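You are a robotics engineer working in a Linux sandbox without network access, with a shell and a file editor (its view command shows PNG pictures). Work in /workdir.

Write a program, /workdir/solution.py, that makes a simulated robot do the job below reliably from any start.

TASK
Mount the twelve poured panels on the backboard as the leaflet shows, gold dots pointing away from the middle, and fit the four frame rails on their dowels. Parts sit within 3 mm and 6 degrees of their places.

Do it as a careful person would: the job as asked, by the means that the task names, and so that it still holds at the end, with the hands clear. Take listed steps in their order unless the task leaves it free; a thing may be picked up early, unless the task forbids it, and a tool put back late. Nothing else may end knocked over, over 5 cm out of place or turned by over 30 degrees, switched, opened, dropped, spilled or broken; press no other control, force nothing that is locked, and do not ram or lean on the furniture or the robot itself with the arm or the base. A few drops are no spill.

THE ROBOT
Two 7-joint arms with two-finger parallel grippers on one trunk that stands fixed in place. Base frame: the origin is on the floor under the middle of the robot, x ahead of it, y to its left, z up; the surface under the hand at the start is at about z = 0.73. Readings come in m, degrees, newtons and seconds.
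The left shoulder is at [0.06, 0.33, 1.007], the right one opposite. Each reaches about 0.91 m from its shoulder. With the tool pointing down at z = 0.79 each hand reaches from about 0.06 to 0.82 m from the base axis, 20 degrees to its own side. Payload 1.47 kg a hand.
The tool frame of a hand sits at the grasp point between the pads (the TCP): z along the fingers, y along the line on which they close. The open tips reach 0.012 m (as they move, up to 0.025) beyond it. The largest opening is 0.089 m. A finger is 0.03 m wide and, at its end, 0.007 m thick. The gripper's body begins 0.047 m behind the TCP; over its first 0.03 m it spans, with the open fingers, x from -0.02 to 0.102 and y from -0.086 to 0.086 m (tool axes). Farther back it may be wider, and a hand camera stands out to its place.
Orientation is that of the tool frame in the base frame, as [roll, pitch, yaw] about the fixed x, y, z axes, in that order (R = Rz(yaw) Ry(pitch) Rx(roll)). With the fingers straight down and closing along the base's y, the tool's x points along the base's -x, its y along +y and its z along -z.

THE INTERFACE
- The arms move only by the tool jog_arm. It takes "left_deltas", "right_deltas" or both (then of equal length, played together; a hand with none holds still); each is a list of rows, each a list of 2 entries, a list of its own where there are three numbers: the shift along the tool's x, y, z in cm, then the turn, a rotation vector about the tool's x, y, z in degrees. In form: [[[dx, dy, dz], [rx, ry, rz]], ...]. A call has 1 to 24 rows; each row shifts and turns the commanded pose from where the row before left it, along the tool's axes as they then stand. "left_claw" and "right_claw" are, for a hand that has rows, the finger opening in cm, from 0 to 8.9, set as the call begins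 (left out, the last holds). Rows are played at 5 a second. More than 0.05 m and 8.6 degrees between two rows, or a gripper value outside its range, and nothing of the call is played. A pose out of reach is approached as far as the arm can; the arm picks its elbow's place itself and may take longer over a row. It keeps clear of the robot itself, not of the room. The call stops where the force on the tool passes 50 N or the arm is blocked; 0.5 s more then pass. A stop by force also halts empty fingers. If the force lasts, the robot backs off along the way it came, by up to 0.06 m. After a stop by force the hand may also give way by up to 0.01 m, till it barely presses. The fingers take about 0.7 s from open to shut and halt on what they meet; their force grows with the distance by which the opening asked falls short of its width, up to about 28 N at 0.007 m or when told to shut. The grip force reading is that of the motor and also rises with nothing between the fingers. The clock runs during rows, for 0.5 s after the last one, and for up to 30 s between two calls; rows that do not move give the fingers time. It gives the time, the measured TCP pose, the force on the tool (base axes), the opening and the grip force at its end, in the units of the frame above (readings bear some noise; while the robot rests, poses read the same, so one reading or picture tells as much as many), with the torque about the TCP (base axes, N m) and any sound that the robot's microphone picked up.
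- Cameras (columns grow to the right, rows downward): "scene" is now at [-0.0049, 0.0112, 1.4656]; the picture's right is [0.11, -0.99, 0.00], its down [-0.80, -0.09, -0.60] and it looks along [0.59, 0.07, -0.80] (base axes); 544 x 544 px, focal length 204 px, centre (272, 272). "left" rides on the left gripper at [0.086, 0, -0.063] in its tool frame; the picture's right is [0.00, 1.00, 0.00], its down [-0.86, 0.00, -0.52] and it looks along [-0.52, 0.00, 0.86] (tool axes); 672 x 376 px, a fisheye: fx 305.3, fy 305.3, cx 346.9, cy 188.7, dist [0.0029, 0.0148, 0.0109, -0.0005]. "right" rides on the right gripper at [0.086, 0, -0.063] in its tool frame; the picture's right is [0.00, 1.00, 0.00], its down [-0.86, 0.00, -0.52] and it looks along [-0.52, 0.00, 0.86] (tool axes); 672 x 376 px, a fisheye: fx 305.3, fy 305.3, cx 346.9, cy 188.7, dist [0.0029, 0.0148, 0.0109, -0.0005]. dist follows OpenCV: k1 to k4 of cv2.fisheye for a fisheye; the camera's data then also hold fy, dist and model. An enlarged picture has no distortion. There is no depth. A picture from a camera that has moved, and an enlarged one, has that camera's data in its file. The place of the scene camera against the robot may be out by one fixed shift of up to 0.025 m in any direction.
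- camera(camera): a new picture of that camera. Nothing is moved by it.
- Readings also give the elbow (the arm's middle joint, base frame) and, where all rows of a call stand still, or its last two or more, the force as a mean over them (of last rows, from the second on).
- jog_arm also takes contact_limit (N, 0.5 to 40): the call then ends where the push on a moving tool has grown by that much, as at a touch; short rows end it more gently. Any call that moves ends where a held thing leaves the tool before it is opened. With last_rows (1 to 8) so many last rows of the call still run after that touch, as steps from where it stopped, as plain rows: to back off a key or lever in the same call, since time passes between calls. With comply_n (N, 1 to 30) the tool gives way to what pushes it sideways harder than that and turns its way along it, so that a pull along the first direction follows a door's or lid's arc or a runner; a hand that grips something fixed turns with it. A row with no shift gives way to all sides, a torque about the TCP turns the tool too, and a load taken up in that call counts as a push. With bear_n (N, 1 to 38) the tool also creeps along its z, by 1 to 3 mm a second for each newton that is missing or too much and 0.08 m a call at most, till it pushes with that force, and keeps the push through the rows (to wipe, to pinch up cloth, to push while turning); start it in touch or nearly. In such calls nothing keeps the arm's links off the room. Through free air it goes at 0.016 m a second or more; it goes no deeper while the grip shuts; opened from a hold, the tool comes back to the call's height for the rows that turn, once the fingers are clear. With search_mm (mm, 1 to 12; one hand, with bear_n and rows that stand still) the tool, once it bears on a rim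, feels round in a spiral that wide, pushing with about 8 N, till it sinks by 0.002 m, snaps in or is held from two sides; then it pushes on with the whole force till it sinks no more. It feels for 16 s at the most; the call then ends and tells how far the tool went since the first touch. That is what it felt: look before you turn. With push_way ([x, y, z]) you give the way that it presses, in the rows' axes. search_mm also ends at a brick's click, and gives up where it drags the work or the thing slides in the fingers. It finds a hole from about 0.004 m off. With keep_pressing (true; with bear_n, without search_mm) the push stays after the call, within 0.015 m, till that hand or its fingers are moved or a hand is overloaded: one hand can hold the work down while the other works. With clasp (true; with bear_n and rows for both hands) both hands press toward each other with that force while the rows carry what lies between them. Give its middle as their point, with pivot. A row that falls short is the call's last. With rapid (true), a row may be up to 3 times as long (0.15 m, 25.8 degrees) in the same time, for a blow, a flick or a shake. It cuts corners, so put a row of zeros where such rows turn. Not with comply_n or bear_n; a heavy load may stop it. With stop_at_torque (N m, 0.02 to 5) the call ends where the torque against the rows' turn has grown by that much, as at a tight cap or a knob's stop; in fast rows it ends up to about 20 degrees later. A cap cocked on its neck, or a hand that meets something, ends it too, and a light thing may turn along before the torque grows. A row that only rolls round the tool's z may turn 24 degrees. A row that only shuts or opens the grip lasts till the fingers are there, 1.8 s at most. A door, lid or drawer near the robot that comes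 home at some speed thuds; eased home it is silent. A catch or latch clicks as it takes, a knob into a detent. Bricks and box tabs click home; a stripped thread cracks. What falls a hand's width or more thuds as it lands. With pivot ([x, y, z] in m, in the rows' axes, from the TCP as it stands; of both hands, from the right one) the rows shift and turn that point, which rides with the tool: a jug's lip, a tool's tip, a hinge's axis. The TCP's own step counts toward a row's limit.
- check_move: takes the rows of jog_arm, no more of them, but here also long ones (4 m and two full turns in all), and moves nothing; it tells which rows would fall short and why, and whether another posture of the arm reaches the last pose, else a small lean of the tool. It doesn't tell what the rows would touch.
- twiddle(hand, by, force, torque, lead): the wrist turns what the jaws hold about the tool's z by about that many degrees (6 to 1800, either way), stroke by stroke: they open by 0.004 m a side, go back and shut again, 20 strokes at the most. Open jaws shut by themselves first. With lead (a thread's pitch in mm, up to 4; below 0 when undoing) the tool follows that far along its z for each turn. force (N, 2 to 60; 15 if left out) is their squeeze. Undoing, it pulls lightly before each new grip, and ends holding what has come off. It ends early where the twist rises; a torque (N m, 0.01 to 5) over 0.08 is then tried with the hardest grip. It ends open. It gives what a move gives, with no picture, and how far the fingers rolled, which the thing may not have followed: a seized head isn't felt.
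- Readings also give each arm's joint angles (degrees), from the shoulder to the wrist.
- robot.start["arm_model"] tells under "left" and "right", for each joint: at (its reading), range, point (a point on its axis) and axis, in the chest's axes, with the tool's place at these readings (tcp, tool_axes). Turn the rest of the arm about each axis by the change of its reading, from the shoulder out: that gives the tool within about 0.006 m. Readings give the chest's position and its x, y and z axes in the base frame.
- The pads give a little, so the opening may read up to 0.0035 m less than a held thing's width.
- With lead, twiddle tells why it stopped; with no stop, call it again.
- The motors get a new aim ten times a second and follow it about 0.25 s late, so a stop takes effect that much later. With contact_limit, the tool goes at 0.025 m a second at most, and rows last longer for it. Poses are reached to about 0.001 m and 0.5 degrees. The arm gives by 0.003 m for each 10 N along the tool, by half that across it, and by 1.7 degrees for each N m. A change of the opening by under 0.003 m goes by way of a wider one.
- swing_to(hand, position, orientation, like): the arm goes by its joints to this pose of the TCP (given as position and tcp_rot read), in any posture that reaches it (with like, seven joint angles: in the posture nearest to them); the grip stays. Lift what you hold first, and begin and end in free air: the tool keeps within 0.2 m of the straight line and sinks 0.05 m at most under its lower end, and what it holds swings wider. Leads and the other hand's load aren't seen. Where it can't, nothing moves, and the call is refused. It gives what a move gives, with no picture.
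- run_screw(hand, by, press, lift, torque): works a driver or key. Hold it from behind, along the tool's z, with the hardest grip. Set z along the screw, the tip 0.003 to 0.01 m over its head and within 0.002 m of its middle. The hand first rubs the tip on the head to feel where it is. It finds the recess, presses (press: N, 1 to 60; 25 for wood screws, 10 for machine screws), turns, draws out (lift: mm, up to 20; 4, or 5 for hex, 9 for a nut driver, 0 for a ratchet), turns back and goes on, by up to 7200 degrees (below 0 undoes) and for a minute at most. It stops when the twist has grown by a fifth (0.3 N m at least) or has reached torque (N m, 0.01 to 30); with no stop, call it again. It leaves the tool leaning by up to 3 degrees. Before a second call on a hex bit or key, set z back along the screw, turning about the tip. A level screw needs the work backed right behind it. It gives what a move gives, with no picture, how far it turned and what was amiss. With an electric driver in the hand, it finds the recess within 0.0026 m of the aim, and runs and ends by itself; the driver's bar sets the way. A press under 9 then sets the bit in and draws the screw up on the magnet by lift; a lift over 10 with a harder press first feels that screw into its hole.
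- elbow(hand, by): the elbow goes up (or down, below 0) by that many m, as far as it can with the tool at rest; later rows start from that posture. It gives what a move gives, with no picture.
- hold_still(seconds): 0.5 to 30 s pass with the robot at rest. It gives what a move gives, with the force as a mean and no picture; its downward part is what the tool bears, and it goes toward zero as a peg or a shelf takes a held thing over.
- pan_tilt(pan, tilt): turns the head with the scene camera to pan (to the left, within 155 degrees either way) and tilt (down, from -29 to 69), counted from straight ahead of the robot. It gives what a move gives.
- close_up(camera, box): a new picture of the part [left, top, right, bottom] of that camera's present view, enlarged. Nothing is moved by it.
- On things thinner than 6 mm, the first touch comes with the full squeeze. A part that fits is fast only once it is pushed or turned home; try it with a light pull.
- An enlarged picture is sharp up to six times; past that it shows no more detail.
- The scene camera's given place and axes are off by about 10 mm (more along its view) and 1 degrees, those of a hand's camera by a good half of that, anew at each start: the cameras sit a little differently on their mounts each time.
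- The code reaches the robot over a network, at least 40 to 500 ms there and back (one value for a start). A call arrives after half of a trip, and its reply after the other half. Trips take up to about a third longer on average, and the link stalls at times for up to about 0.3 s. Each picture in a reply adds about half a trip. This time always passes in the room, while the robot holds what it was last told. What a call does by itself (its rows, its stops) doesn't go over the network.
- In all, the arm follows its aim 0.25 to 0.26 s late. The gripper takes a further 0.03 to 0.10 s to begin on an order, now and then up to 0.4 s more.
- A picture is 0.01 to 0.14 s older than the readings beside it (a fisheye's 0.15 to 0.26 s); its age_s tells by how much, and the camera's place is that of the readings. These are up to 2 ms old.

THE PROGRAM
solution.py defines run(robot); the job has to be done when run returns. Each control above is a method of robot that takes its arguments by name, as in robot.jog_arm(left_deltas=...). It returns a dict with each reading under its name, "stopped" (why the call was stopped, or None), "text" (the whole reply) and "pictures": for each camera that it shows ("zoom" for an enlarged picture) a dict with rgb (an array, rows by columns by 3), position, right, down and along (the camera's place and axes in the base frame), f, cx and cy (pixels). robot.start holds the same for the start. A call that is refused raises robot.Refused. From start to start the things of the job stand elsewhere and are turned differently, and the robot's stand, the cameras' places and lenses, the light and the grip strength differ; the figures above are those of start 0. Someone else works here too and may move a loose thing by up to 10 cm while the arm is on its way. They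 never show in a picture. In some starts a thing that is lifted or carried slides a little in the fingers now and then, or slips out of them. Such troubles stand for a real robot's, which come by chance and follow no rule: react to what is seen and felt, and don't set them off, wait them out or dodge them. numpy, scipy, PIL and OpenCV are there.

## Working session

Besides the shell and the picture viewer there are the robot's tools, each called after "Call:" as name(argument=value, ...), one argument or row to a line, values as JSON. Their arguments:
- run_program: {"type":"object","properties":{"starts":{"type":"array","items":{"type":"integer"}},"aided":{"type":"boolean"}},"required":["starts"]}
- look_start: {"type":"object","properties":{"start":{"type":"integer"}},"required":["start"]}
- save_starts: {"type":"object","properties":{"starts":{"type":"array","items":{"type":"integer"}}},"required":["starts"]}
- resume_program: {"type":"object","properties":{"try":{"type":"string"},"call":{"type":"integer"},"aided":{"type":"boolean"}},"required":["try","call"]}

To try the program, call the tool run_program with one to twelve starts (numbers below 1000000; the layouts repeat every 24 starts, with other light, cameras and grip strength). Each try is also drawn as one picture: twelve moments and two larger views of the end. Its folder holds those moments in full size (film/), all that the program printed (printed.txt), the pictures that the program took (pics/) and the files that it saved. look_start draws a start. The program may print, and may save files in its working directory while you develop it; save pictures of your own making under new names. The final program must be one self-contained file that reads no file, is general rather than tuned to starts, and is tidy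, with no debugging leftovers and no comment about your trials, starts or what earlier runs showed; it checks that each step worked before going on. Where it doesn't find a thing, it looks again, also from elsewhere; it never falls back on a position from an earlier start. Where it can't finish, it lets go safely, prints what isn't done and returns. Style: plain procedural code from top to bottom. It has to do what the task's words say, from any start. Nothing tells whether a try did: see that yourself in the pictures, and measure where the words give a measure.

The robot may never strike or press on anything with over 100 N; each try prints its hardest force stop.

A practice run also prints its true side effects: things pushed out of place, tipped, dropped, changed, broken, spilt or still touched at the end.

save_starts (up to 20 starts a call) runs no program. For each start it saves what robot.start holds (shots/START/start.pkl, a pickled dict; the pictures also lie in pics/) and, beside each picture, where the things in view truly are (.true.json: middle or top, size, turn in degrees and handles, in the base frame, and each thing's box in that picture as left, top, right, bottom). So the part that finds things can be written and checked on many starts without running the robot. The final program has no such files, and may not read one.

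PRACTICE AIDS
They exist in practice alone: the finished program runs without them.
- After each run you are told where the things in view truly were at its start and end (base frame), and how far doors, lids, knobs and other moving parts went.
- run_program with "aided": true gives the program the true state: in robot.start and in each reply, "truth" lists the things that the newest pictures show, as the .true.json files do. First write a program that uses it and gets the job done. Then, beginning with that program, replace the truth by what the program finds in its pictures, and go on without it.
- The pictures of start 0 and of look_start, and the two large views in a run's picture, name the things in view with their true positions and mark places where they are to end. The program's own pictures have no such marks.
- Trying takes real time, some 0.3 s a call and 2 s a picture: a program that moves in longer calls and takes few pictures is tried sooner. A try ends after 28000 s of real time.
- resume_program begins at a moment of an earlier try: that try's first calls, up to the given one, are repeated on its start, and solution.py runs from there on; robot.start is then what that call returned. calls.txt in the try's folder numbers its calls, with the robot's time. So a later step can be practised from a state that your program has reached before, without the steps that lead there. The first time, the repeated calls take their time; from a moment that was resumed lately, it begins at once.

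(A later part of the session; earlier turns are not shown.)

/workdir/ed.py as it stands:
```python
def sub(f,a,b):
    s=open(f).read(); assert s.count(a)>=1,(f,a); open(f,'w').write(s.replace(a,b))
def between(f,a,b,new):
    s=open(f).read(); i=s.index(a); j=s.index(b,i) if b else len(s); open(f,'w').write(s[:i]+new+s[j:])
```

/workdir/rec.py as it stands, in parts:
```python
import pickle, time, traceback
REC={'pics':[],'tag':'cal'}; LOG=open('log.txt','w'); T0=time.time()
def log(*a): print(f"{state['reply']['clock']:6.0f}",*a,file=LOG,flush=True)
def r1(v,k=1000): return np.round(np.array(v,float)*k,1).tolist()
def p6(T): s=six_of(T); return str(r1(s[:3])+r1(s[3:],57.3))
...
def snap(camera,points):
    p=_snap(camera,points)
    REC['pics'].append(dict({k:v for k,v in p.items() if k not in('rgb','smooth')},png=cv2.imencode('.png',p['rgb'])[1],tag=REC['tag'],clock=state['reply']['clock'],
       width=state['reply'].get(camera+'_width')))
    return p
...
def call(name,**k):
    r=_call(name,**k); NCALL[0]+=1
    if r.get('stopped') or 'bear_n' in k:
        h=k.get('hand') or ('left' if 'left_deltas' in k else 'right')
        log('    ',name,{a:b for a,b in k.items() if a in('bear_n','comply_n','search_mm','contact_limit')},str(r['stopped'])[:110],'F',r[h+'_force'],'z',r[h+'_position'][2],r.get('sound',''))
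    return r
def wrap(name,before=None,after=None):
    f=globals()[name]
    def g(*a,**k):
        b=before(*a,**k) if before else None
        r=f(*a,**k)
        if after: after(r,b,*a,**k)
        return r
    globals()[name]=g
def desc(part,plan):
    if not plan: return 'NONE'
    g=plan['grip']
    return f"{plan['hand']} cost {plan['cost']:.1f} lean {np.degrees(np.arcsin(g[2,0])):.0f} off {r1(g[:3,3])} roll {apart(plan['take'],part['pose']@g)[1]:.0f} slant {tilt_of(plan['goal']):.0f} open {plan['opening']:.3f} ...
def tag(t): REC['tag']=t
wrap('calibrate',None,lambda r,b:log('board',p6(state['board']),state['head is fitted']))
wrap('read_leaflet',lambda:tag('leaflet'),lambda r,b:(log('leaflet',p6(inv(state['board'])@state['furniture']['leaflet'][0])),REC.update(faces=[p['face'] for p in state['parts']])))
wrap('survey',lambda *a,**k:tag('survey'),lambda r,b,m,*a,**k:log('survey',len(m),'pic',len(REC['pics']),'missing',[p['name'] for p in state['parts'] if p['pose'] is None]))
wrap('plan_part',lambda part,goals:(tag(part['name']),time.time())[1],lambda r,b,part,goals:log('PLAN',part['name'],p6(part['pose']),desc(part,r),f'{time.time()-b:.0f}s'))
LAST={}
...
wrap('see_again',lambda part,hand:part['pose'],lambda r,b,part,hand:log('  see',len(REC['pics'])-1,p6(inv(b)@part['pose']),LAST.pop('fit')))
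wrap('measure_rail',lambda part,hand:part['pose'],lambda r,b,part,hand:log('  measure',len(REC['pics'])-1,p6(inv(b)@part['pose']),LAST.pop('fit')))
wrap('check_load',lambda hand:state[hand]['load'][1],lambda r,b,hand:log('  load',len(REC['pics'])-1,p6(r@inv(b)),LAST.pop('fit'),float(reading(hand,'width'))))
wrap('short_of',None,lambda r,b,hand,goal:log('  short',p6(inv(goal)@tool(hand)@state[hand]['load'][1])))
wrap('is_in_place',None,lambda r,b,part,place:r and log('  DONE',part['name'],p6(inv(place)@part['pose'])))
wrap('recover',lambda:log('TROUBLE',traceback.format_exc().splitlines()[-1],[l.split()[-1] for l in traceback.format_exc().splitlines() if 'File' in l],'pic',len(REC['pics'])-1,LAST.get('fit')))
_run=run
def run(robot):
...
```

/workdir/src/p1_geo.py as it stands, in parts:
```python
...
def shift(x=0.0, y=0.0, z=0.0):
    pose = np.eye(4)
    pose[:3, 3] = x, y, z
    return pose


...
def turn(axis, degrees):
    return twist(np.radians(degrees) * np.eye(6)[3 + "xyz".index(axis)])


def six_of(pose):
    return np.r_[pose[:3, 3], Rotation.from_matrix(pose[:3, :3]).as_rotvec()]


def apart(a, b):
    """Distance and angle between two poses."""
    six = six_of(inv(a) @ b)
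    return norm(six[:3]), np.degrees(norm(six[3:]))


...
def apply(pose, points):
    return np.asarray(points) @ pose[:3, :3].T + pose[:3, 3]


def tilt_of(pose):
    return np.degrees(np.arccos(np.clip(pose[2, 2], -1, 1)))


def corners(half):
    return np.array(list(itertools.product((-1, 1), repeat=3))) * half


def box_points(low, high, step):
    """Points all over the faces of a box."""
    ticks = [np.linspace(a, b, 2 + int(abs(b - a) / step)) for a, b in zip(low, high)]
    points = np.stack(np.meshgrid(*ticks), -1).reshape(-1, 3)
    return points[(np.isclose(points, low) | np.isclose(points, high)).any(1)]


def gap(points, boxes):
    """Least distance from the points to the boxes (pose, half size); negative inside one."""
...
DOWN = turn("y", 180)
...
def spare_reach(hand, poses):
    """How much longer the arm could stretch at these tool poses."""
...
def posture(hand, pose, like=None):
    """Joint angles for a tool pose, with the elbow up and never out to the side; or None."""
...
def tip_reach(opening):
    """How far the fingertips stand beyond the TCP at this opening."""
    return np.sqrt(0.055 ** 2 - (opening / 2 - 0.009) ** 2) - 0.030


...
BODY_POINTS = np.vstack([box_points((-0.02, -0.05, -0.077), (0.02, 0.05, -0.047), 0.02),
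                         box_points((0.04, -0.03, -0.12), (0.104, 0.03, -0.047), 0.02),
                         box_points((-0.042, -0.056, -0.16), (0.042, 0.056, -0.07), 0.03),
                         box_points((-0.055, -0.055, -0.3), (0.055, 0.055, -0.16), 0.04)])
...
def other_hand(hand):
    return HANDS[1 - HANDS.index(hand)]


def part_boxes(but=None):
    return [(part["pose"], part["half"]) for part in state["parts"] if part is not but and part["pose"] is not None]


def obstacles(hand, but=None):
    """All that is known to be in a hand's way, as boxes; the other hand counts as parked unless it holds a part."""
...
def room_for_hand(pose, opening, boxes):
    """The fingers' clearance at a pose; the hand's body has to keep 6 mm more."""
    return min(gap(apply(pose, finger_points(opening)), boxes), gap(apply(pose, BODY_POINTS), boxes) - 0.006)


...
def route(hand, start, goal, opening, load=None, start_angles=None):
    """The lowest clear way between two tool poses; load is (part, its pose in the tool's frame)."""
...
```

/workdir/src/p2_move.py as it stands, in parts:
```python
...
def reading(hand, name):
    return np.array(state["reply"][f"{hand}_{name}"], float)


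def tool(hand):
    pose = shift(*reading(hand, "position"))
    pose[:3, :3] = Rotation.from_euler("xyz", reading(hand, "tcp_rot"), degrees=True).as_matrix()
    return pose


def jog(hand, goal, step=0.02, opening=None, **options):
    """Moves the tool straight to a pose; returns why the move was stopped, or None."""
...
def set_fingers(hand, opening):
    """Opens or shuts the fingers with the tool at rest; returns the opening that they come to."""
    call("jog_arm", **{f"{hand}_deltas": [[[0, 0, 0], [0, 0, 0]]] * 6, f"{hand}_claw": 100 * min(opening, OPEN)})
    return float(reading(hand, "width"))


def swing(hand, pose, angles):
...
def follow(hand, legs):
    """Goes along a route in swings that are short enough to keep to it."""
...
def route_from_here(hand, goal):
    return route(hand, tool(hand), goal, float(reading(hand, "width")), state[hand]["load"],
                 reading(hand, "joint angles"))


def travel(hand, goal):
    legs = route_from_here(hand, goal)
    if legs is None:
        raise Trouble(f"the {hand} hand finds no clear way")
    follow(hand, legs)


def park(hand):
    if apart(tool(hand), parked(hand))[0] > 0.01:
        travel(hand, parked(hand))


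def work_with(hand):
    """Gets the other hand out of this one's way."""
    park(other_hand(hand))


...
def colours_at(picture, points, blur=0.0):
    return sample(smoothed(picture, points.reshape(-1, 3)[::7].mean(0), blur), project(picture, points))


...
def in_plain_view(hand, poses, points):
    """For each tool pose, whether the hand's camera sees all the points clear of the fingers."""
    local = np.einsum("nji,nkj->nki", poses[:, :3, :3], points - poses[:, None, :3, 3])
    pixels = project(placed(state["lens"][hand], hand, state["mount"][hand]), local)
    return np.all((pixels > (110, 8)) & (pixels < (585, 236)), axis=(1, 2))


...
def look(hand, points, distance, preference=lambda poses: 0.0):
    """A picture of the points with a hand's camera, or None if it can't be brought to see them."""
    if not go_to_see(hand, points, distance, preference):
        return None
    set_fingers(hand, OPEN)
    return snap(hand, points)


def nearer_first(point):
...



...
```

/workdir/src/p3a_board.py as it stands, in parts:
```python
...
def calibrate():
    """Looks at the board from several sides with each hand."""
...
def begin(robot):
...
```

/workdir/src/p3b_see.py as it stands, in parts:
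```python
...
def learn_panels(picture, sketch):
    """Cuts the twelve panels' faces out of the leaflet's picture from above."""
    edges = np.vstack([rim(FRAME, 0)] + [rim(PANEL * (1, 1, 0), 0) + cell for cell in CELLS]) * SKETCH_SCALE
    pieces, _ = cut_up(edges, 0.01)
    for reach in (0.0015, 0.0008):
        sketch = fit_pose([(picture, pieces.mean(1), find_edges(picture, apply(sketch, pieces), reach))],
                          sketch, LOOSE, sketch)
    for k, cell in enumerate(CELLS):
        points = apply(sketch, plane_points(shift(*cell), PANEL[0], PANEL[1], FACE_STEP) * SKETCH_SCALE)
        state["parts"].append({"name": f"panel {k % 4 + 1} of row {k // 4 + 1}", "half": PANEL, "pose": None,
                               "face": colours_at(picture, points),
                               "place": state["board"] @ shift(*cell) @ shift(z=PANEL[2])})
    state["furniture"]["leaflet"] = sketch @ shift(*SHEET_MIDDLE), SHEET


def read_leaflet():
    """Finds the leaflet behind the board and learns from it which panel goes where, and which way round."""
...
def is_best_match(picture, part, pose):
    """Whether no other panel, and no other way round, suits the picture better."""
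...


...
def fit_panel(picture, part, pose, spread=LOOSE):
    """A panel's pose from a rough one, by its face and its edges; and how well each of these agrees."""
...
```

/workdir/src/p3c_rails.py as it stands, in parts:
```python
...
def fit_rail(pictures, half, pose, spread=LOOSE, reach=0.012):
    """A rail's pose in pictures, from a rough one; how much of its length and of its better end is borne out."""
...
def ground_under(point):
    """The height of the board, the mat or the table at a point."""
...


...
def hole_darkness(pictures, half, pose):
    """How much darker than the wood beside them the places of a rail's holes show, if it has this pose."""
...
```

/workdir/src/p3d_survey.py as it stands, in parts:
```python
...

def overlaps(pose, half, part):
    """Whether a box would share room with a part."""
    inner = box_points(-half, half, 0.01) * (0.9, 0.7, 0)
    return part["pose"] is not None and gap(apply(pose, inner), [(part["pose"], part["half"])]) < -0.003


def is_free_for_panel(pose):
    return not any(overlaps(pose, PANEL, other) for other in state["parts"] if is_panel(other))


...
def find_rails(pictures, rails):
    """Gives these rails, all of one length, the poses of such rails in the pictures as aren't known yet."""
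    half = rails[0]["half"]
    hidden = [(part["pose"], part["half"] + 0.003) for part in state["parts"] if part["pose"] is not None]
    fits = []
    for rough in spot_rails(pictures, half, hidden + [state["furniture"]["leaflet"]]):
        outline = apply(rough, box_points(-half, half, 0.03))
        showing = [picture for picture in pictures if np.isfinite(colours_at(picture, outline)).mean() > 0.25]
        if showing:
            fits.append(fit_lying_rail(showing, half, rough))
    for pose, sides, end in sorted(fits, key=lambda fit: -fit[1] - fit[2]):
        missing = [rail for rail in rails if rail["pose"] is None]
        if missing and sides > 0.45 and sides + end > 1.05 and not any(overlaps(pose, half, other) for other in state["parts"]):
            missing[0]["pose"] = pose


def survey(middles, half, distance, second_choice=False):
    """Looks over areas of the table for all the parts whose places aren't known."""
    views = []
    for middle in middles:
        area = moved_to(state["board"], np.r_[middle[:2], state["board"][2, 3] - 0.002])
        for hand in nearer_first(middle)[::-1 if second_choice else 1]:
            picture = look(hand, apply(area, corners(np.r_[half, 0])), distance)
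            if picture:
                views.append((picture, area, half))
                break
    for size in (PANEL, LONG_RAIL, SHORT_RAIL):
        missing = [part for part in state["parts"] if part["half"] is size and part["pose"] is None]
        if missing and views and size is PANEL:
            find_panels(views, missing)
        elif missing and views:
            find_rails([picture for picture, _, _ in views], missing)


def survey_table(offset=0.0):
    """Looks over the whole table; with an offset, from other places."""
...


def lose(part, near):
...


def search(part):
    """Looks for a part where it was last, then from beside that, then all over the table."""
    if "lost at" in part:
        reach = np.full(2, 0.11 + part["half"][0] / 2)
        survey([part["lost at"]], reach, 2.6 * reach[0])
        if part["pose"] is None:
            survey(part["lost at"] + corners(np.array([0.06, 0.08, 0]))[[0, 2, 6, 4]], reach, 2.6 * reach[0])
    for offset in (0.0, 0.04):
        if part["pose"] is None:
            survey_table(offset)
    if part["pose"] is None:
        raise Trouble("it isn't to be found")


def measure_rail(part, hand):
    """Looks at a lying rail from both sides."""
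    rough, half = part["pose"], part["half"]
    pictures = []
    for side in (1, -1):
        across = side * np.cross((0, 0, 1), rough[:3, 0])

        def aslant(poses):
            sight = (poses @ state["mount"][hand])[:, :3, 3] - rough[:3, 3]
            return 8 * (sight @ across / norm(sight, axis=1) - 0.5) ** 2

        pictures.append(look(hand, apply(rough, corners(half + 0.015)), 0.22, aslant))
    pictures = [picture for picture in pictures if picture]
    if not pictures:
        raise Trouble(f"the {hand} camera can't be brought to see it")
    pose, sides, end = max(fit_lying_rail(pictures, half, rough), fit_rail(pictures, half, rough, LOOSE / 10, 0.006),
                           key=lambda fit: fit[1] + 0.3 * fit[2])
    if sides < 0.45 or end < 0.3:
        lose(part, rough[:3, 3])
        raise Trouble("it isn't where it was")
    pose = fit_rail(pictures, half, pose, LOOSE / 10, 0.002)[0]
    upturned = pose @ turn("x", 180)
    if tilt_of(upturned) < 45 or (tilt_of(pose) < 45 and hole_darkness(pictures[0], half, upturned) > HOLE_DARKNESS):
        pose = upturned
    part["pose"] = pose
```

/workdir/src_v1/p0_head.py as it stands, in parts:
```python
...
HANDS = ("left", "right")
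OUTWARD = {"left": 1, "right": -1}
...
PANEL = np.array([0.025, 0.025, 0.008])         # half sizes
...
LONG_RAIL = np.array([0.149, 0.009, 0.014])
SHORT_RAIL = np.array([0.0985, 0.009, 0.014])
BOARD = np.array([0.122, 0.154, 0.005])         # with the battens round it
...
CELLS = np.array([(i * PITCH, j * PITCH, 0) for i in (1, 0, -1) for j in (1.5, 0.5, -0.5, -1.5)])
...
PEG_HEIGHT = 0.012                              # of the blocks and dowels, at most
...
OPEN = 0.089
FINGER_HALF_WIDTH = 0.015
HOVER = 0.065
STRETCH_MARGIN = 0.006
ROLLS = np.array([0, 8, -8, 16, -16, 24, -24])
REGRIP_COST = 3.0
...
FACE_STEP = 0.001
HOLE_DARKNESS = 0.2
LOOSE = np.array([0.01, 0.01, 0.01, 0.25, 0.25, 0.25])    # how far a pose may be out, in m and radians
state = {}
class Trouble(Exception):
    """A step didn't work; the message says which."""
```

View /workdir/v/a.png

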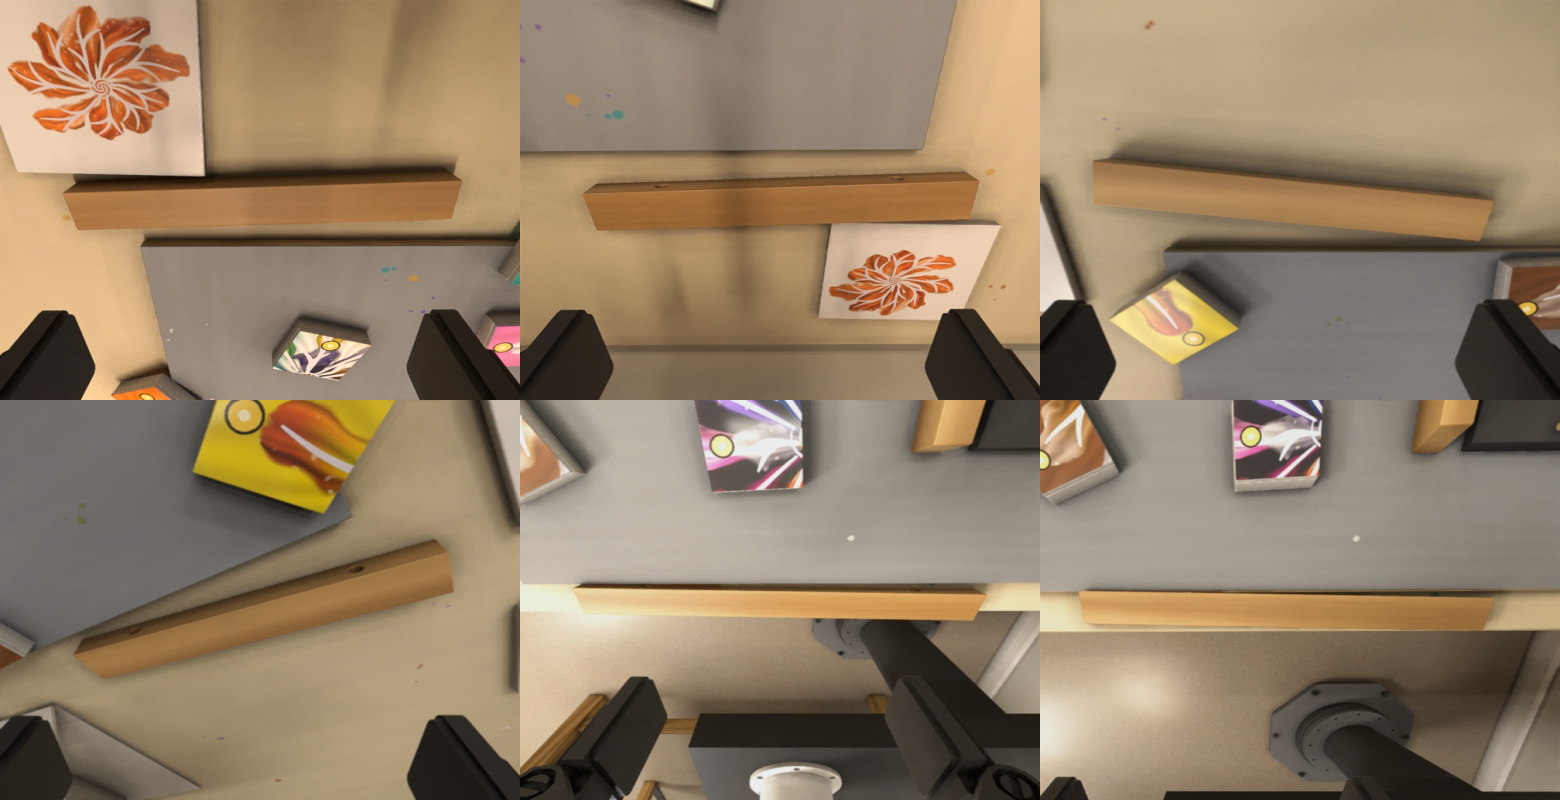

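```bash
cd /workdir && export OMP_NUM_THREADS=1 OPENBLAS_NUM_THREADS=1 && python - <<'E'
from ed import *
sub('src/p0_head.py','HOLE_DARKNESS = 0.2','HOLE_DARKNESS = 0.1')
sub('src/p0_head.py','HOVER = 0.065\n','HOVER = 0.065\nRELEASE = 0.005                                 # by how much the fingers open to let go\n')
between('src/p3d_survey.py','    upturned = pose @ turn("x", 180)',None,'''    upright, upturned = sorted((pose, pose @ turn("x", 180)), key=tilt_of)
    least = HOLE_DARKNESS if tilt_of(upright) < 45 else hole_darkness(pictures, half, upright)
    part["pose"] = upturned if hole_darkness(pictures, half, upturned) > least else upright
''')
sub('src/p3d_survey.py','def survey(middles, half, distance, second_choice=False):','def survey(middles, half, distance):')
sub('src/p3d_survey.py','nearer_first(middle)[::-1 if second_choice else 1]','nearer_first(middle)')
between('src/p3d_survey.py','def overlaps(','def is_free_for_panel','''def overlaps(pose, half, boxes):
    """Whether a box would share room with any of these."""
    return gap(apply(pose, box_points(-half, half, 0.01) * (0.9, 0.7, 0)), boxes) < -0.003


''')
sub('src/p3d_survey.py','''    return not any(overlaps(pose, PANEL, other) for other in state["parts"] if is_panel(other))
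''','''    return not overlaps(pose, PANEL, [box for box in part_boxes() if box[1] is PANEL])
''')
sub('src/p3d_survey.py','''        if missing and sides > 0.45 and sides + end > 1.05 and not any(overlaps(pose, half, other) for other in state["parts"]):
''','''        taken = part_boxes() + [(state["furniture"]["board"][0], BOARD + (0.004, 0.004, 0.004))]
        if missing and sides > 0.45 and sides + end > 1.05 and not overlaps(pose, half, taken):
''')
sub('src/p3d_survey.py','''    hidden = [(part["pose"], part["half"] + 0.003) for part in state["parts"] if part["pose"] is not None]
''','''    hidden = [(pose, size + 0.003) for pose, size in part_boxes()]
''')
sub('src/p3d_survey.py','for offset in (0.0, 0.04):','for offset in (0.05, -0.02):')
E
cat > src/p4_plan.py <<'E'


# ---------------------------------------------------------------- planning grips

def is_panel(part):
    return part["half"] is PANEL


def side_of(pose):
    """By how many degrees a part is rolled about its x, to the nearest side; 0 if it lies as it is mounted."""
    return 90 * int(round(np.arctan2(pose[2, 1], pose[2, 2]) / (np.pi / 2))) % 360


def grip_width(part, held):
    """A part's width between the pads, at this pose in the tool's frame."""
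    return 2 * part["half"][np.abs(held[1, :3]).argmax()]


def end_in_view(hand, part, held):
    """Whether a hand's camera sees an end of the rail that it holds."""
    end = apply(held, [(np.sign(held[0, 0]) * part["half"][0], 0, 0)])
    return in_plain_view(hand, np.eye(4)[None], end)[0]


def top_grip(half, offset, depth, lean=0):
    """The tool's pose in a box's frame as it grips this deep from the top; the camera stands toward -x."""
    dip = FINGER_HALF_WIDTH * np.sin(np.radians(lean))
    return shift(offset - dip, 0, half[2] - depth + abs(dip)) @ DOWN @ turn("y", lean) @ shift(z=-tip_reach(2 * half[1]))


def grip_choices(part, side):
    """Ways to hold a part that lies on a side: their costs, the tool poses in the part's frame, and these rolled."""
    key = "grips", part["half"][0], side
    if key not in state:
        half = np.abs(turn("x", side)[:3, :3]) @ part["half"]
        leans = (0, 10, -10, 20, -20, 30, 40, 50)
        if is_panel(part):
            spins, offsets, depths = (0, 90, 180, 270), (0, -0.007, 0.007), (0.013, 0.010, 0.007)
        else:
            spins, depths = (0, 180), (0.020, 0.015, 0.010) if side % 180 == 0 else (0.014, 0.009, 0.005)
            offsets = np.r_[np.arange(0, half[0] - 0.02, 0.025), -np.arange(0.025, half[0] - 0.02, 0.025)]
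            offsets = offsets[offsets < -0.02] if side else offsets
        costs, grips, rolled = [], [], []
        for spin, lean, offset, depth in itertools.product(spins, leans, offsets, depths):
            grip = top_grip(half, offset, depth, lean)
            blind = not is_panel(part) and not all(end_in_view(hand, part, inv(grip)) for hand in HANDS)
            costs.append((lean / 25) ** 2 + abs(lean) / 40 + (depths[0] - depth) * 150
                         + 4 * (offset / half[0]) ** 2 + 2 * blind)
            way = turn("x", -side) @ turn("z", spin)
            grips.append(way @ grip)
            rolled.append([way @ turn("x", roll) @ grip for roll in ROLLS])
        state[key] = np.array(costs), np.array(grips), np.array(rolled)
    return state[key]


def reach_cost(hand, poses):
    spare = spare_reach(hand, poses)
    return np.where(spare > 0.001, 40 * np.maximum(0, 0.025 - spare), np.inf)


def move_costs(part, part_pose, goals):
    """The tool poses for taking a part, by grip and roll, and the cost by hand, grip, roll and goal.

    A roll is a slant between the pads and the part's sides, which the closing fingers square up.
    """
    costs, grips, rolled = grip_choices(part, side_of(part_pose))
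    takes = part_pose @ rolled
    puts = np.array([goal for _, goal in goals]) @ grips[:, None]
    fixed = (costs[:, None, None] + ((ROLLS / 10) ** 2 + np.abs(ROLLS) / 10)[:, None]
             + np.array([cost for cost, _ in goals]))
    return takes, np.array([fixed + reach_cost(hand, takes)[:, :, None] + reach_cost(hand, puts)[:, None]
                            for hand in HANDS])


def above(pose, part_pose, part):
    """The tool pose from which a part is let down to part_pose, or to which it is lifted from there."""
    lowest = apply(part_pose, corners(part["half"]))[:, 2].min()
    return shift(z=max(0.02, state["board"][2, 3] + 0.042 - lowest)) @ pose


def hover_pose(pose):
    return pose @ shift(z=-HOVER)


def try_take(hand, part, part_pose, pose):
    """(extra cost, opening) if the hand can come in, grip and lift at this tool pose; else None."""
    boxes, held = obstacles(hand, but=part), inv(pose) @ part_pose
    width = 2 * np.abs(apply(held, corners(part["half"]))[:, 1]).max()
    best = None
    for play in (0.007, 0.005, 0.003):
        opening = min(OPEN, width + 2 * play)
        free = min(room_for_hand(pose, opening, boxes), room_for_hand(pose, grip_width(part, held), boxes))
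        if free > 0.0012 and gap(apply(pose, BODY_POINTS), [(part_pose, part["half"])]) > 0.008:
            free = min([free] + [room_for_hand(pose @ shift(z=-back), opening, boxes) for back in (0.015, 0.03, HOVER)])
            cost = (0.007 - play) * 150 + max(0, 0.0025 - free) * 600
            if free > 0.0012 and (best is None or cost < best[0]):
                best = cost, opening
            if free > 0.0025:
                break
    if best and all(posture(hand, stop) is not None for stop in (pose, hover_pose(pose), above(pose, part_pose, part))):
        return best
    return None


def can_set_down(hand, part, goal, held, margin):
    """Whether the hand can bring a part to a goal, let go and draw back, with this much clearance."""
    pose, boxes = goal @ inv(held), obstacles(hand, but=part)
    stops = (pose, above(pose, goal, part), pose @ shift(z=-0.015), pose @ shift(z=-0.03), hover_pose(pose))
    return (all(room_for_hand(stop, grip_width(part, held) + RELEASE, boxes) > margin for stop in stops)
            and not overlaps(goal, part["half"] + 0.003, part_boxes(but=part))
            and all(posture(hand, stop) is not None for stop in (stops[0], stops[1], stops[-1])))


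def plan_move(part, part_pose, goals, limit=np.inf, takes_tried=None):
    """The cheapest way to bring a part to one of the goals (cost, pose) in one grip; or None."""
    takes, costs = move_costs(part, part_pose, goals)
    grips = grip_choices(part, side_of(part_pose))[1]
    takes_tried = {} if takes_tried is None else takes_tried
    best, puts_tried, routes_tried = None, {}, set()
    for index in np.argsort(costs, axis=None):
        h, g, r, k = np.unravel_index(index, costs.shape)
        hand, take, goal, cost = HANDS[h], takes[g, r], goals[k][1], costs[h, g, r, k]
        if cost >= limit or len(routes_tried) > 10:
            break
        if puts_tried.get((h, g, k)) is False:
            continue
        if (h, g, r) not in takes_tried:
            takes_tried[h, g, r] = try_take(hand, part, part_pose, take)
        if takes_tried[h, g, r] is None or cost + takes_tried[h, g, r][0] >= limit:
            continue
        held = inv(grips[g])
        if (h, g, k) not in puts_tried:
            puts_tried[h, g, k] = can_set_down(hand, part, goal, held, 0.0015)
        kind = h, k, tuple(np.round(grips[g][:3, 0], 1))
        if not puts_tried[h, g, k] or kind in routes_tried:
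            continue
        if route(hand, above(take, part_pose, part), above(goal @ grips[g], goal, part),
                 grip_width(part, held), (part, held)):
            best = {"cost": cost + takes_tried[h, g, r][0], "hand": hand, "held": held, "take": take,
                    "goal": goal, "opening": takes_tried[h, g, r][1], "then": "rest"}
            limit = best["cost"] - 0.2
        else:
            routes_tried.add(kind)
    return best


def seats(part, place):
    """The goals (cost, pose) for mounting a part; a rail may go on either way round, and a little aslant."""
    if is_panel(part):
        return [(0.0, place)]
    mouth = shift(z=-part["half"][2])
    return [(abs(slant) * 0.8, place @ mouth @ turn("x", slant) @ inv(mouth) @ turn("z", spin))
            for spin in (0, 180) for slant in (0, 4, -4, 8, -8, 12, -12, 16, -16)]


def resting_places(part, side):
    """Free places where a part can lie on a side for a moment, as (cost, pose)."""
    mat, mat_half = state["furniture"]["mat"]
    boxes = part_boxes(but=part) + [state["furniture"]["board"]]
    outline = box_points(-part["half"], part["half"], 0.015)
    places = []
    for spin in (0, 90):
        way = turn("z", spin) @ turn("x", side)
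        extent = np.abs(apply(way, corners(part["half"]))).max(0)
        span = mat_half - extent - 0.004
        for x, y in itertools.product(np.linspace(-span[0], span[0], 12), np.linspace(-span[1], span[1], 29)):
            pose = mat @ shift(x, y, mat_half[2] + extent[2]) @ way
            apart_enough = all(norm((pose - other)[:2, 3]) > 0.05 or apart(pose, other)[1] > 45 for _, other in places)
            if apart_enough and gap(apply(pose, outline), boxes) > 0.014:
                places += [(0.0, pose), (0.0, pose @ inv(way) @ turn("z", 180) @ way)]
    if is_panel(part) and side == 0:
        for cell in CELLS:
            pose = state["board"] @ shift(*cell) @ shift(z=PANEL[2])
            if gap(apply(pose, outline), part_boxes(but=part)) > 0.01:
                places += [(2.0, pose @ turn("z", spin)) for spin in (0, 90, 180, 270)]
    return places


def plan_part(part, goals):
    """The next move toward the goals: straight there, by way of a resting place, or to be turned over; or None."""
    if side_of(part["pose"]):
        plan = plan_move(part, part["pose"], [(0, shift(z=0.03) @ part["pose"])])
        return plan and dict(plan, then="turn over")
    takes_tried = {}
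    best = plan_move(part, part["pose"], goals, takes_tried=takes_tried)
    limit = best["cost"] - REGRIP_COST if best else np.inf
    best = best and dict(best, then="mount")
    if limit <= move_costs(part, part["pose"], [(0, part["pose"])])[1].min():
        return best
    rests = [(move_costs(part, part["pose"], [(cost, rest)])[1].min() + move_costs(part, rest, goals)[1].min()
              + 3 * apart(rest, goals[0][1])[0], cost, rest) for cost, rest in resting_places(part, 0)]
    for tried, (bound, cost, rest) in enumerate(sorted(rests, key=lambda entry: entry[0])):
        if bound >= limit or tried > (10 if best else 40):
            break
        first = plan_move(part, part["pose"], [(cost, rest)], limit, takes_tried)
        second = first and plan_move(part, rest, goals, limit - first["cost"])
        if second:
            best, limit = first, first["cost"] + second["cost"] - 0.5
    return best
E
cat > src/p5_hand.py <<'E'


# ---------------------------------------------------------------- handling the parts

def feel_to(hand, goal, step=0.004, limit=5):
    """Moves gently to a pose; returns whether something stopped the tool."""
    for _ in range(4):
        if jog(hand, goal, step, contact_limit=limit):
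            return True
        distance, angle = apart(tool(hand), goal)
        if distance < 0.0005 and angle < 0.3:
            break
    return False


def glide(hand, goal):
    """Goes a short way through free air."""
    angles = posture(hand, goal, reading(hand, "joint angles"))
    if angles is None:
        raise Trouble(f"the {hand} hand doesn't reach there")
    swing(hand, goal, angles)


def back_off(hand):
    """Draws a hand back along its fingers, as far as it hovers."""
    stopped = jog(hand, hover_pose(tool(hand)), 0.01)
    if stopped:
        raise Trouble(f"the {hand} hand was stopped: {stopped}")


def see_again(part, hand):
    """Measures a part from where a hand hovers over it; it counts as lost if it isn't there."""
    last, half = part["pose"], part["half"]
    if is_panel(part):
        picture = snap(hand, apply(last, corners(half + 0.025)))
        pose, face, edges = fit_panel(picture, part, last)
        there = face > 0.3 and edges > 0.5 and face + edges > 1.2 and is_best_match(picture, part, pose)
    else:
        picture = snap(hand, apply(tool(hand), corners(np.array([0.08, 0.06, 0.02])) + (0, 0, HOVER)))
        pose, sides, _ = fit_rail([picture], half, last, LOOSE / 20, 0.005)
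        there = sides > 0.35 and apart(pose, last)[0] < 0.005 and apart(pose, last)[1] < 3
    if not there:
        lose(part, last[:3, 3])
        raise Trouble("it isn't where it was")
    part["pose"] = pose


def still_holds(hand):
    return abs(reading(hand, "width") - grip_width(*state[hand]["load"])) < 0.004


def check_load(hand):
    """Measures how far a part has slid and turned between the pads; returns its pose in the tool's frame."""
    part, held = state[hand]["load"]
    if not still_holds(hand):
        raise Trouble("it has slipped out")
    half, across = part["half"], np.abs(held[1, :3]).round()
    spread = np.r_[0.005 - 0.0048 * across, 0.002 + 0.1 * across]
    picture = snap(hand, apply(tool(hand), [(0.1, 0, 0), (-0.04, 0, 0), (0.02, 0.05, 0), (0.02, -0.05, 0)]))
    fits = []
    for slid, tipped in ((0, 0), (0.007, 0), (-0.007, 0), (0, 12), (0, -12)):
        guess = tool(hand) @ shift(x=slid) @ turn("y", tipped) @ held
        if is_panel(part):
            pose, face, edges = fit_panel(picture, part, guess, spread)
            fits.append(((face + edges) / 1.6 * (face > 0.25), pose))
        else:
            pose, sides, end = fit_rail([picture], half, guess, spread, 0.006)
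            fits.append(((sides + (end if end_in_view(hand, part, held) else sides)) / 1.6, pose))
        if fits[-1][0] > 0.85:
            break
    score, pose = max(fits, key=lambda fit: fit[0])
    if score < 0.55:
        raise Trouble("it doesn't lie in the fingers as it should")
    state[hand]["load"] = part, inv(tool(hand)) @ pose
    return state[hand]["load"][1]


def close_on(hand, part, held):
    """Shuts the fingers on a part that is to lie at this pose in the tool's frame."""
    state[hand]["load"] = part, held
    set_fingers(hand, 0)
    if not still_holds(hand):
        raise Trouble("the fingers didn't close on it")


def note_obstacle(hand):
    """Keeps in mind that there is something under one of the fingertips."""
    opening = float(reading(hand, "width"))
    for side in (1, -1):
        state["felt"].append((tool(hand) @ shift(0, side * (opening / 2 + 0.0035), tip_reach(opening) + 0.005),
                              np.array([FINGER_HALF_WIDTH, 0.0035, 0.005])))


def come_to(part, plan):
    """Hovers over a part and looks at it; returns the plan as it then stands, or None if a new one is needed."""
    hand, expected = plan["hand"], part["pose"]
    work_with(hand)
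    travel(hand, hover_pose(plan["take"]))
    set_fingers(hand, max(plan["opening"], 0.06))
    see_again(part, hand)
    take = part["pose"] @ inv(expected) @ plan["take"]
    room = try_take(hand, part, part["pose"], take)
    return dict(plan, take=take, opening=room[1]) if room and apart(expected, part["pose"])[0] < 0.012 else None


def pick_up(part, plan):
    hand, take = plan["hand"], plan["take"]
    set_fingers(hand, plan["opening"])
    glide(hand, take @ shift(z=-0.035))
    if feel_to(hand, take) and apart(tool(hand), take)[0] > 0.003:
        note_obstacle(hand)
        back_off(hand)
        raise Blocked("a finger met something on the way down")
    lifted = above(tool(hand), part["pose"], part)
    lose(part, part["pose"][:3, 3])
    close_on(hand, part, plan["held"])
    if jog(hand, lifted, 0.008):
        raise Trouble("it didn't come up in the fingers")
    check_load(hand)
    state["felt"] = []


def short_of(hand, goal):
    """How far the held part's middle is above its goal."""
    return (tool(hand) @ state[hand]["load"][1] - goal)[2, 3]


def release(hand):
    """Opens the fingers a little and draws them back."""
    state[hand]["load"] = None
    set_fingers(hand, reading(hand, "width") + RELEASE)
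    back_off(hand)
    set_fingers(hand, OPEN)


def let_go(hand):
    part, held = state[hand]["load"]
    part["pose"] = tool(hand) @ held
    release(hand)


def carry(hand, goal):
    """Brings the held part over a goal."""
    part, held = state[hand]["load"]
    if not can_set_down(hand, part, goal, held, -0.001):
        raise Trouble("it can't be set down as it is held")
    travel(hand, above(goal @ inv(held), goal, part))


def set_down(hand, goal):
    """Lays the held part down at a free place."""
    carry(hand, goal)
    feel_to(hand, shift(z=-0.004) @ goal @ inv(check_load(hand)), 0.003, 4)
    if short_of(hand, goal) > 0.006:
        jog(hand, shift(z=0.03) @ tool(hand), 0.008)
        raise Blocked("something is in the way where it was to lie")
    let_go(hand)


def put_away(hand):
    """Lays a held part down on the mat, or right where it is if there is no other way."""
    part, held = state[hand]["load"]
    here, side = tool(hand) @ held, side_of(DOWN @ held)
    places = sorted((place for _, place in resting_places(part, side)),
                    key=lambda place: apart(here, place)[0] + apart(here, place)[1] / 500)
    for place in itertools.islice((place for place in places if can_set_down(hand, part, place, held, 0.002)), 4):
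        try:
            set_down(hand, place)
            return
        except Trouble:
            if not still_holds(hand):
                raise
    here = tool(hand) @ held
    feel_to(hand, shift(z=ground_under(here[:3, 3]) - here[2, 3]) @ tool(hand), 0.003, 4)
    let_go(hand)


def press_down(hand, force, **options):
    """Bears straight down with this force."""
    call("jog_arm", **{f"{hand}_deltas": [[[0, 0, 0], [0, 0, 0]]] * 6}, bear_n=force,
         push_way=(-tool(hand)[2, :3]).tolist(), **options)


def seat(hand, goal, aside):
    """Sets the held part on its pegs, coming down a little aside of them."""
    part = state[hand]["load"][0]
    over = shift(z=PEG_HEIGHT + 0.003) @ goal
    carry(hand, shift(*aside) @ goal)
    for attempt in range(3):
        met = feel_to(hand, shift(*aside) @ over @ inv(check_load(hand)))
        held = check_load(hand)
        if not met and not feel_to(hand, over @ inv(held), 0.002):
            feel_to(hand, shift(z=-0.003) @ goal @ inv(held), 0.0015, 6)
            press_down(hand, 12, comply_n=3)
            if short_of(hand, goal) > 0.003 and attempt:
                press_down(hand, 12, search_mm=5)
            if short_of(hand, goal) < 0.003:
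                let_go(hand)
                return
        jog(hand, above(tool(hand), tool(hand) @ held, part), 0.008)
        glide(hand, above(shift(*aside) @ goal @ inv(check_load(hand)), goal, part))
    raise Trouble("it doesn't go on its pegs")


def meetings(giver, part, held):
    """Poses of a part in the air, between the hands, at which the other hand can take it from its top."""
    side = side_of(DOWN @ held)
    ways = [turn("z", spin) @ turn("x", roll) for spin in (0, 180) for roll in range(45, 360, 90)] if side % 180 else [
        turn("y", pitch) @ turn("x", 90 * OUTWARD[giver]) for pitch in (0, 180, 90, -90)]
    for x, z, way in itertools.product((-0.1, -0.14, -0.06), (0.11, 0.15, 0.19), ways):
        if way[2, 2] > -0.1 and way[1, 2] * OUTWARD[giver] < -0.5 and (way @ inv(held))[1, 2] * OUTWARD[giver] < -0.3:
            yield shift(state["board"][0, 3] + x, 0, state["board"][2, 3] + z) @ way


def hand_over(giver):
    """Passes a part that was taken lying on a side to the other hand, which grips it from its top."""
    taker, (part, held) = other_hand(giver), state[giver]["load"]
    half = part["half"]
    if is_panel(part):
        grip = turn("z", 90 + 90 * round(np.degrees(np.arctan2(held[1, 0], held[1, 1])) / 90)) @ top_grip(half, 0, 0.013)
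    else:
        grip = turn("z", 180 * (held[0, 0] < 0)) @ top_grip(half, -max(0.04, half[0] - 0.075), 0.018)
    for meeting in meetings(giver, part, held):
        reached = all(posture(taker, meeting @ grip @ shift(z=-back)) is not None for back in (0, HOVER))
        legs = reached and route_from_here(giver, meeting @ inv(held))
        if legs:
            break
    else:
        raise Trouble("the hands can't meet to turn it over")
    follow(giver, legs)
    take = tool(giver) @ check_load(giver) @ grip
    travel(taker, hover_pose(take))
    set_fingers(taker, 2 * half[1] + 0.016)
    if feel_to(taker, take):
        back_off(taker)
        raise Trouble("the other hand met something as it came for it")
    close_on(taker, part, inv(grip))
    release(giver)
    park(giver)
    check_load(taker)
    return taker


def recover():
    """Leaves both hands empty and clear of the work."""
    for hand in sorted(HANDS, key=lambda hand: bool(state[hand]["load"] and still_holds(hand))):
        if state[hand]["load"] and still_holds(hand):
            work_with(hand)
            put_away(hand)
        elif state[hand]["load"]:
            lose(state[hand]["load"][0], tool(hand)[:3, 3])
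            release(hand)
        elif tool(hand)[2, 3] < state["board"][2, 3] + 0.05:
            back_off(hand)
E
rm src/p5_job.py; cat > src/p6_job.py <<'E'


# ---------------------------------------------------------------- the job

def list_places():
    """The places in the order of the work, each with the parts that suit it."""
    board = state["board"]
    places = [{"name": panel["name"], "pose": board @ shift(*cell) @ shift(z=PANEL[2]), "parts": [panel],
               "aside": np.zeros(3)} for panel, cell in zip(state["parts"], CELLS)]
    for name, half, x, y in (("far", LONG_RAIL, 0.108, 0), ("left", SHORT_RAIL, 0, 0.14),
                             ("right", SHORT_RAIL, 0, -0.14), ("near", LONG_RAIL, -0.108, 0)):
        places.append({"name": f"the {name} rail", "pose": board @ shift(x, y, half[2]) @ turn("z", 90 * (y == 0)),
                       "parts": [part for part in state["parts"] if part["half"] is half],
                       "aside": -0.003 * (x <= 0) * board[:3, 0]})
    return places


def is_in_place(part, place):
    if part["pose"] is None or not any(part is suited for suited in place["parts"]):
        return False
    errors = [six_of(inv(place["pose"] @ turn("z", spin)) @ part["pose"]) for spin in ((0,) if is_panel(part) else (0, 180))]
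    return any(norm(six[:2]) < 0.0026 and abs(six[2]) < 0.003 and norm(six[3:]) < np.radians(3.5) for six in errors)


def is_filled(place):
    return any(is_in_place(part, place) for part in place["parts"])


def is_loose(part):
    return not any(is_in_place(part, place) for place in state["places"])


def make_room(part, place):
    """Plans to lay aside a loose part that is close to this one or to its place; returns it with the plan."""
    outline = np.vstack([apply(pose, box_points(-part["half"], part["half"], 0.01)) for pose in (part["pose"], place["pose"])])
    near = [(gap(outline, [(other["pose"], other["half"])]), other) for other in state["parts"]
            if other is not part and other["pose"] is not None and is_loose(other)]
    for distance, other in sorted(near, key=lambda entry: entry[0]):
        if distance < 0.03:
            rests = [rest for rest in resting_places(other, side_of(other["pose"]))
                     if gap(outline, [(rest[1], other["half"])]) > 0.04]
            plan = rests and plan_move(other, other["pose"], rests[::1 + len(rests) // 30])
            if plan:
                return other, plan
    state["felt"] = []
    raise Trouble("there is no way to take it to its place")


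def advance(part, place):
    """Makes one move with a part toward its place, and looks at the outcome."""
    if not is_panel(part):
        measure_rail(part)
    if is_filled(place):
        return
    plan = plan_part(part, seats(part, place["pose"]))
    if plan is None:
        part, plan = make_room(part, place)
    plan = come_to(part, plan)
    if plan is None or is_filled(place):
        return
    pick_up(part, plan)
    hand = plan["hand"]
    if plan["then"] == "mount":
        seat(hand, plan["goal"], place["aside"])
    elif plan["then"] == "rest":
        set_down(hand, plan["goal"])
    else:
        hand = hand_over(hand)
        put_away(hand)
    see_again(part, hand)


def fill(place):
    """Works at a place until a part sits there, or until too much has gone wrong."""
    troubles = 0
    for _ in range(14):
        try:
            recover()
            for part in place["parts"]:
                if part["pose"] is None:
                    search(part)
            loose = [part for part in place["parts"] if is_loose(part)]
            if is_filled(place) or not loose or troubles > 5:
                return
            advance(min(loose, key=lambda part: np.min(move_costs(part, part["pose"], seats(part, place["pose"]))[1])
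                        if side_of(part["pose"]) == 0 else 50), place)
        except Trouble as trouble:
            print(f"{place['name']}: {trouble}")
            troubles += 1
            if isinstance(trouble, Blocked):
                recover()
                for part in state["parts"]:
                    if is_loose(part):
                        part["pose"] = None
                survey_table()


def run(robot):
    begin(robot)
    calibrate()
    read_leaflet()
    state["parts"] += [{"name": "rail", "half": half, "pose": None} for half in (LONG_RAIL, SHORT_RAIL) * 2]
    state["places"] = list_places()
    survey_table()
    for place in state["places"]:
        fill(place)
    recover()
    for hand in HANDS:
        park(hand)
E
python - <<'E'
from ed import *
sub('src/p0_head.py','''    """A step didn't work; the message says which."""
''','''    """A step didn't work; the message says which."""


class Blocked(Trouble):
    """Something stands where nothing was seen."""
''')
sub('src/p3b_see.py','''"pose": None,
                               "face": colours_at(picture, points),
                               "place": state["board"] @ shift(*cell) @ shift(z=PANEL[2])})''','''"pose": None,
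                               "face": colours_at(picture, points)})''')
between('src/p3d_survey.py','def measure_rail','    pose, sides, end = max(','''def measure_rail(part):
    """Looks at a lying rail from both sides."""
    rough, half = part["pose"], part["half"]
    pictures = []
    for hand, side in itertools.product(nearer_first(rough[:3, 3]), (1, -1)):
        across = side * np.cross((0, 0, 1), rough[:3, 0])

        def aslant(poses):
            sight = (poses @ state["mount"][hand])[:, :3, 3] - rough[:3, 3]
            return 8 * (sight @ across / norm(sight, axis=1) - 0.5) ** 2

        picture = len(pictures) < 2 and look(hand, apply(rough, corners(half + 0.015)), 0.22, aslant)
        pictures += [picture] if picture else []
    if not pictures:
        raise Trouble("no camera can be brought to see it")
''')
between('rec.py','def desc(','def tag','''def desc(part,plan):
    if not plan: return 'NONE'
    g=turn('x',side_of(part['pose']))@inv(plan['held'])
    return f"{plan['hand']} cost {plan['cost']:.1f} lean {np.degrees(np.arcsin(g[2,0])):.0f} off {r1(g[:3,3])} roll {apart(plan['take'],part['pose']@inv(plan['held']))[1]:.0f} open {plan['opening']:.3f} {plan['then']}"+(f" slant {tilt_of(plan['goal']):.0f}" if plan['then']=='mount' else ' '+p6(inv(state['board'])@plan['goal']))
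''')
sub('rec.py',",state['head is fitted']","")
sub('rec.py',"wrap('measure_rail',lambda part,hand:part['pose'],lambda r,b,part,hand:","wrap('measure_rail',lambda part:part['pose'],lambda r,b,part:")
between('rec.py',"wrap('is_in_place'","_run=run",'''wrap('fill',lambda place:tag(place['name']),lambda r,b,place:log('DONE' if is_filled(place) else 'NOT DONE',place['name'],[p6(inv(place['pose'])@p['pose']) for p in place['parts'] if is_in_place(p,place)]))
wrap('hand_over',lambda h:log('  hand over from',h),lambda r,b,h:log('  handed over'))
wrap('make_room',None,lambda r,b,*a:log('ROOM',r[0]['name'],p6(r[0]['pose']),desc(*r)))
_print=print
def print(*a):
    _print(*a); tb=traceback.format_exc().splitlines()
    log('TROUBLE',*a,[l.split()[-1] for l in tb if 'File' in l and l.split()[-1] not in('g','fill')],'pic',len(REC['pics'])-1,LAST.get('fit'))
''')
sub('rec.py',"(tag(part['name']),time.time())[1]","time.time()")
sub('rec.py',"if r.get('stopped') or 'bear_n' in k:","if (r.get('stopped') and k.get('contact_limit') not in(4,6)) or 'bear_n' in k or r.get('sound'):")
sub('rec.py',"'ext' ","'ext' ") if 0 else None
E
sh build.sh; cat plantest.py mock.py | head -80
```

```text
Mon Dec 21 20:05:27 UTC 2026
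import sys,pickle,time
for f in ('src/p0_head','src/p1_geo','src/p4_plan','devlib'): exec(open(f+'.py').read())
boards=pickle.load(open('boards.pkl','rb'))
for s in map(int,sys.argv[1:]):
    state.clear(); learn_arms(pickle.load(open(f'shots/{s}/start.pkl','rb')))
    B=shift(*boards[s],0.751); fake_world(things_of(s),B); out=[]; t0=time.time()
    P=state['parts']; jobs=[(P[k],B@shift(*CELLS[k])@shift(z=0.008)) for k in range(12)]
    L=sorted([p for p in P if p['name']=='long'],key=lambda p:-p['pose'][1,3]); Sh=sorted([p for p in P if p['name']=='short'],key=lambda p:-p['pose'][1,3])
    jobs+=[(L[0],B@shift(0.108,0,0.014)@turn('z',90)),(Sh[0],B@shift(0,0.14,0.014)),(Sh[1],B@shift(0,-0.14,0.014)),(L[1],B@shift(-0.108,0,0.014)@turn('z',90))]
    for part,place in jobs:
        if tilt_of(part['pose'])>60: out.append(part['name']+':TIPPED'); part['pose']=place; continue
        d=[]
        for k in range(3):
            plan=plan_part(part,seats(part,place))
            if not plan: d.append('NONE!!!'); break
            d.append(describe(part,plan)); part['pose']=plan['goal']
            if plan['final']: break
        if len(d)>1 or not plan or plan['cost']>2.5: out.append(part['name']+':'+' > '.join(d))
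        part['pose']=place
    print(s,np.round(boards[s],2),f'{time.time()-t0:.0f}s','; '.join(out),flush=True)
exec(open('off.py').read())
class Mock:
    class Refused(Exception): pass
    def __init__(s,n): s.start=pickle.load(open(f'shots/{n}/start.pkl','rb')); s.r=dict(s.start); s.n=0; s.ey=0; s.low=9
    def swing_to(s,hand,position,like,orientation):
        q0=np.array(s.r[hand+'_joint angles']); s.n+=1
        for t in np.linspace(0,1,6):
            T,p,_=forward(hand,q0+t*(np.array(like)-q0)); s.low=min(s.low,T[2,3])
            if hand=='right': s.ey=min(s.ey,p[3,1])
        s.r=dict(s.r,**{hand+'_position':position,hand+'_tcp_rot':orientation,hand+'_joint angles':like}); return s.r
    def jog_arm(s,**k): return s.r
if __name__=='__main__':
  for n in list(range(24))+[41]:
    m=Mock(n); t0=time.time()
    try: begin(m)
    except Trouble as e: print(n,e); continue
    a=(m.n,round(m.ey-m.start['right_elbow'][1],3)); m.ey=0; out=[]
    points = apply(state["board"], corners(np.array([0.1, 0.13, 0])))
    for hand in HANDS:
        line = state["board"][:3, 3] - state[hand]["shoulder"]
        for spin, lean in ((-140, 0), (-80, 30), (0, 30), (80, 0), (140, 10)):
            wanted = turn("z", np.degrees(np.arctan2(line[1], line[0])) + spin + 180) @ DOWN @ turn("y", lean)
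            ok=go_to_see(hand, points, 0.28, lambda poses: 3 * (2 - poses[:, :3, 0] @ wanted[:3, 0] - poses[:, :3, 2] @ wanted[:3, 2]))
            T=tool(hand)
            out.append(f"{np.degrees(np.arctan2(T[1,0],T[0,0])):.0f}/{180-tilt_of(T):.0f}" if ok else 'X')
    print(n,state['board'][:2,3].round(2),*a,m.n,round(m.ey,3),round(m.low,2),' '.join(out),round(time.time()-t0))
```

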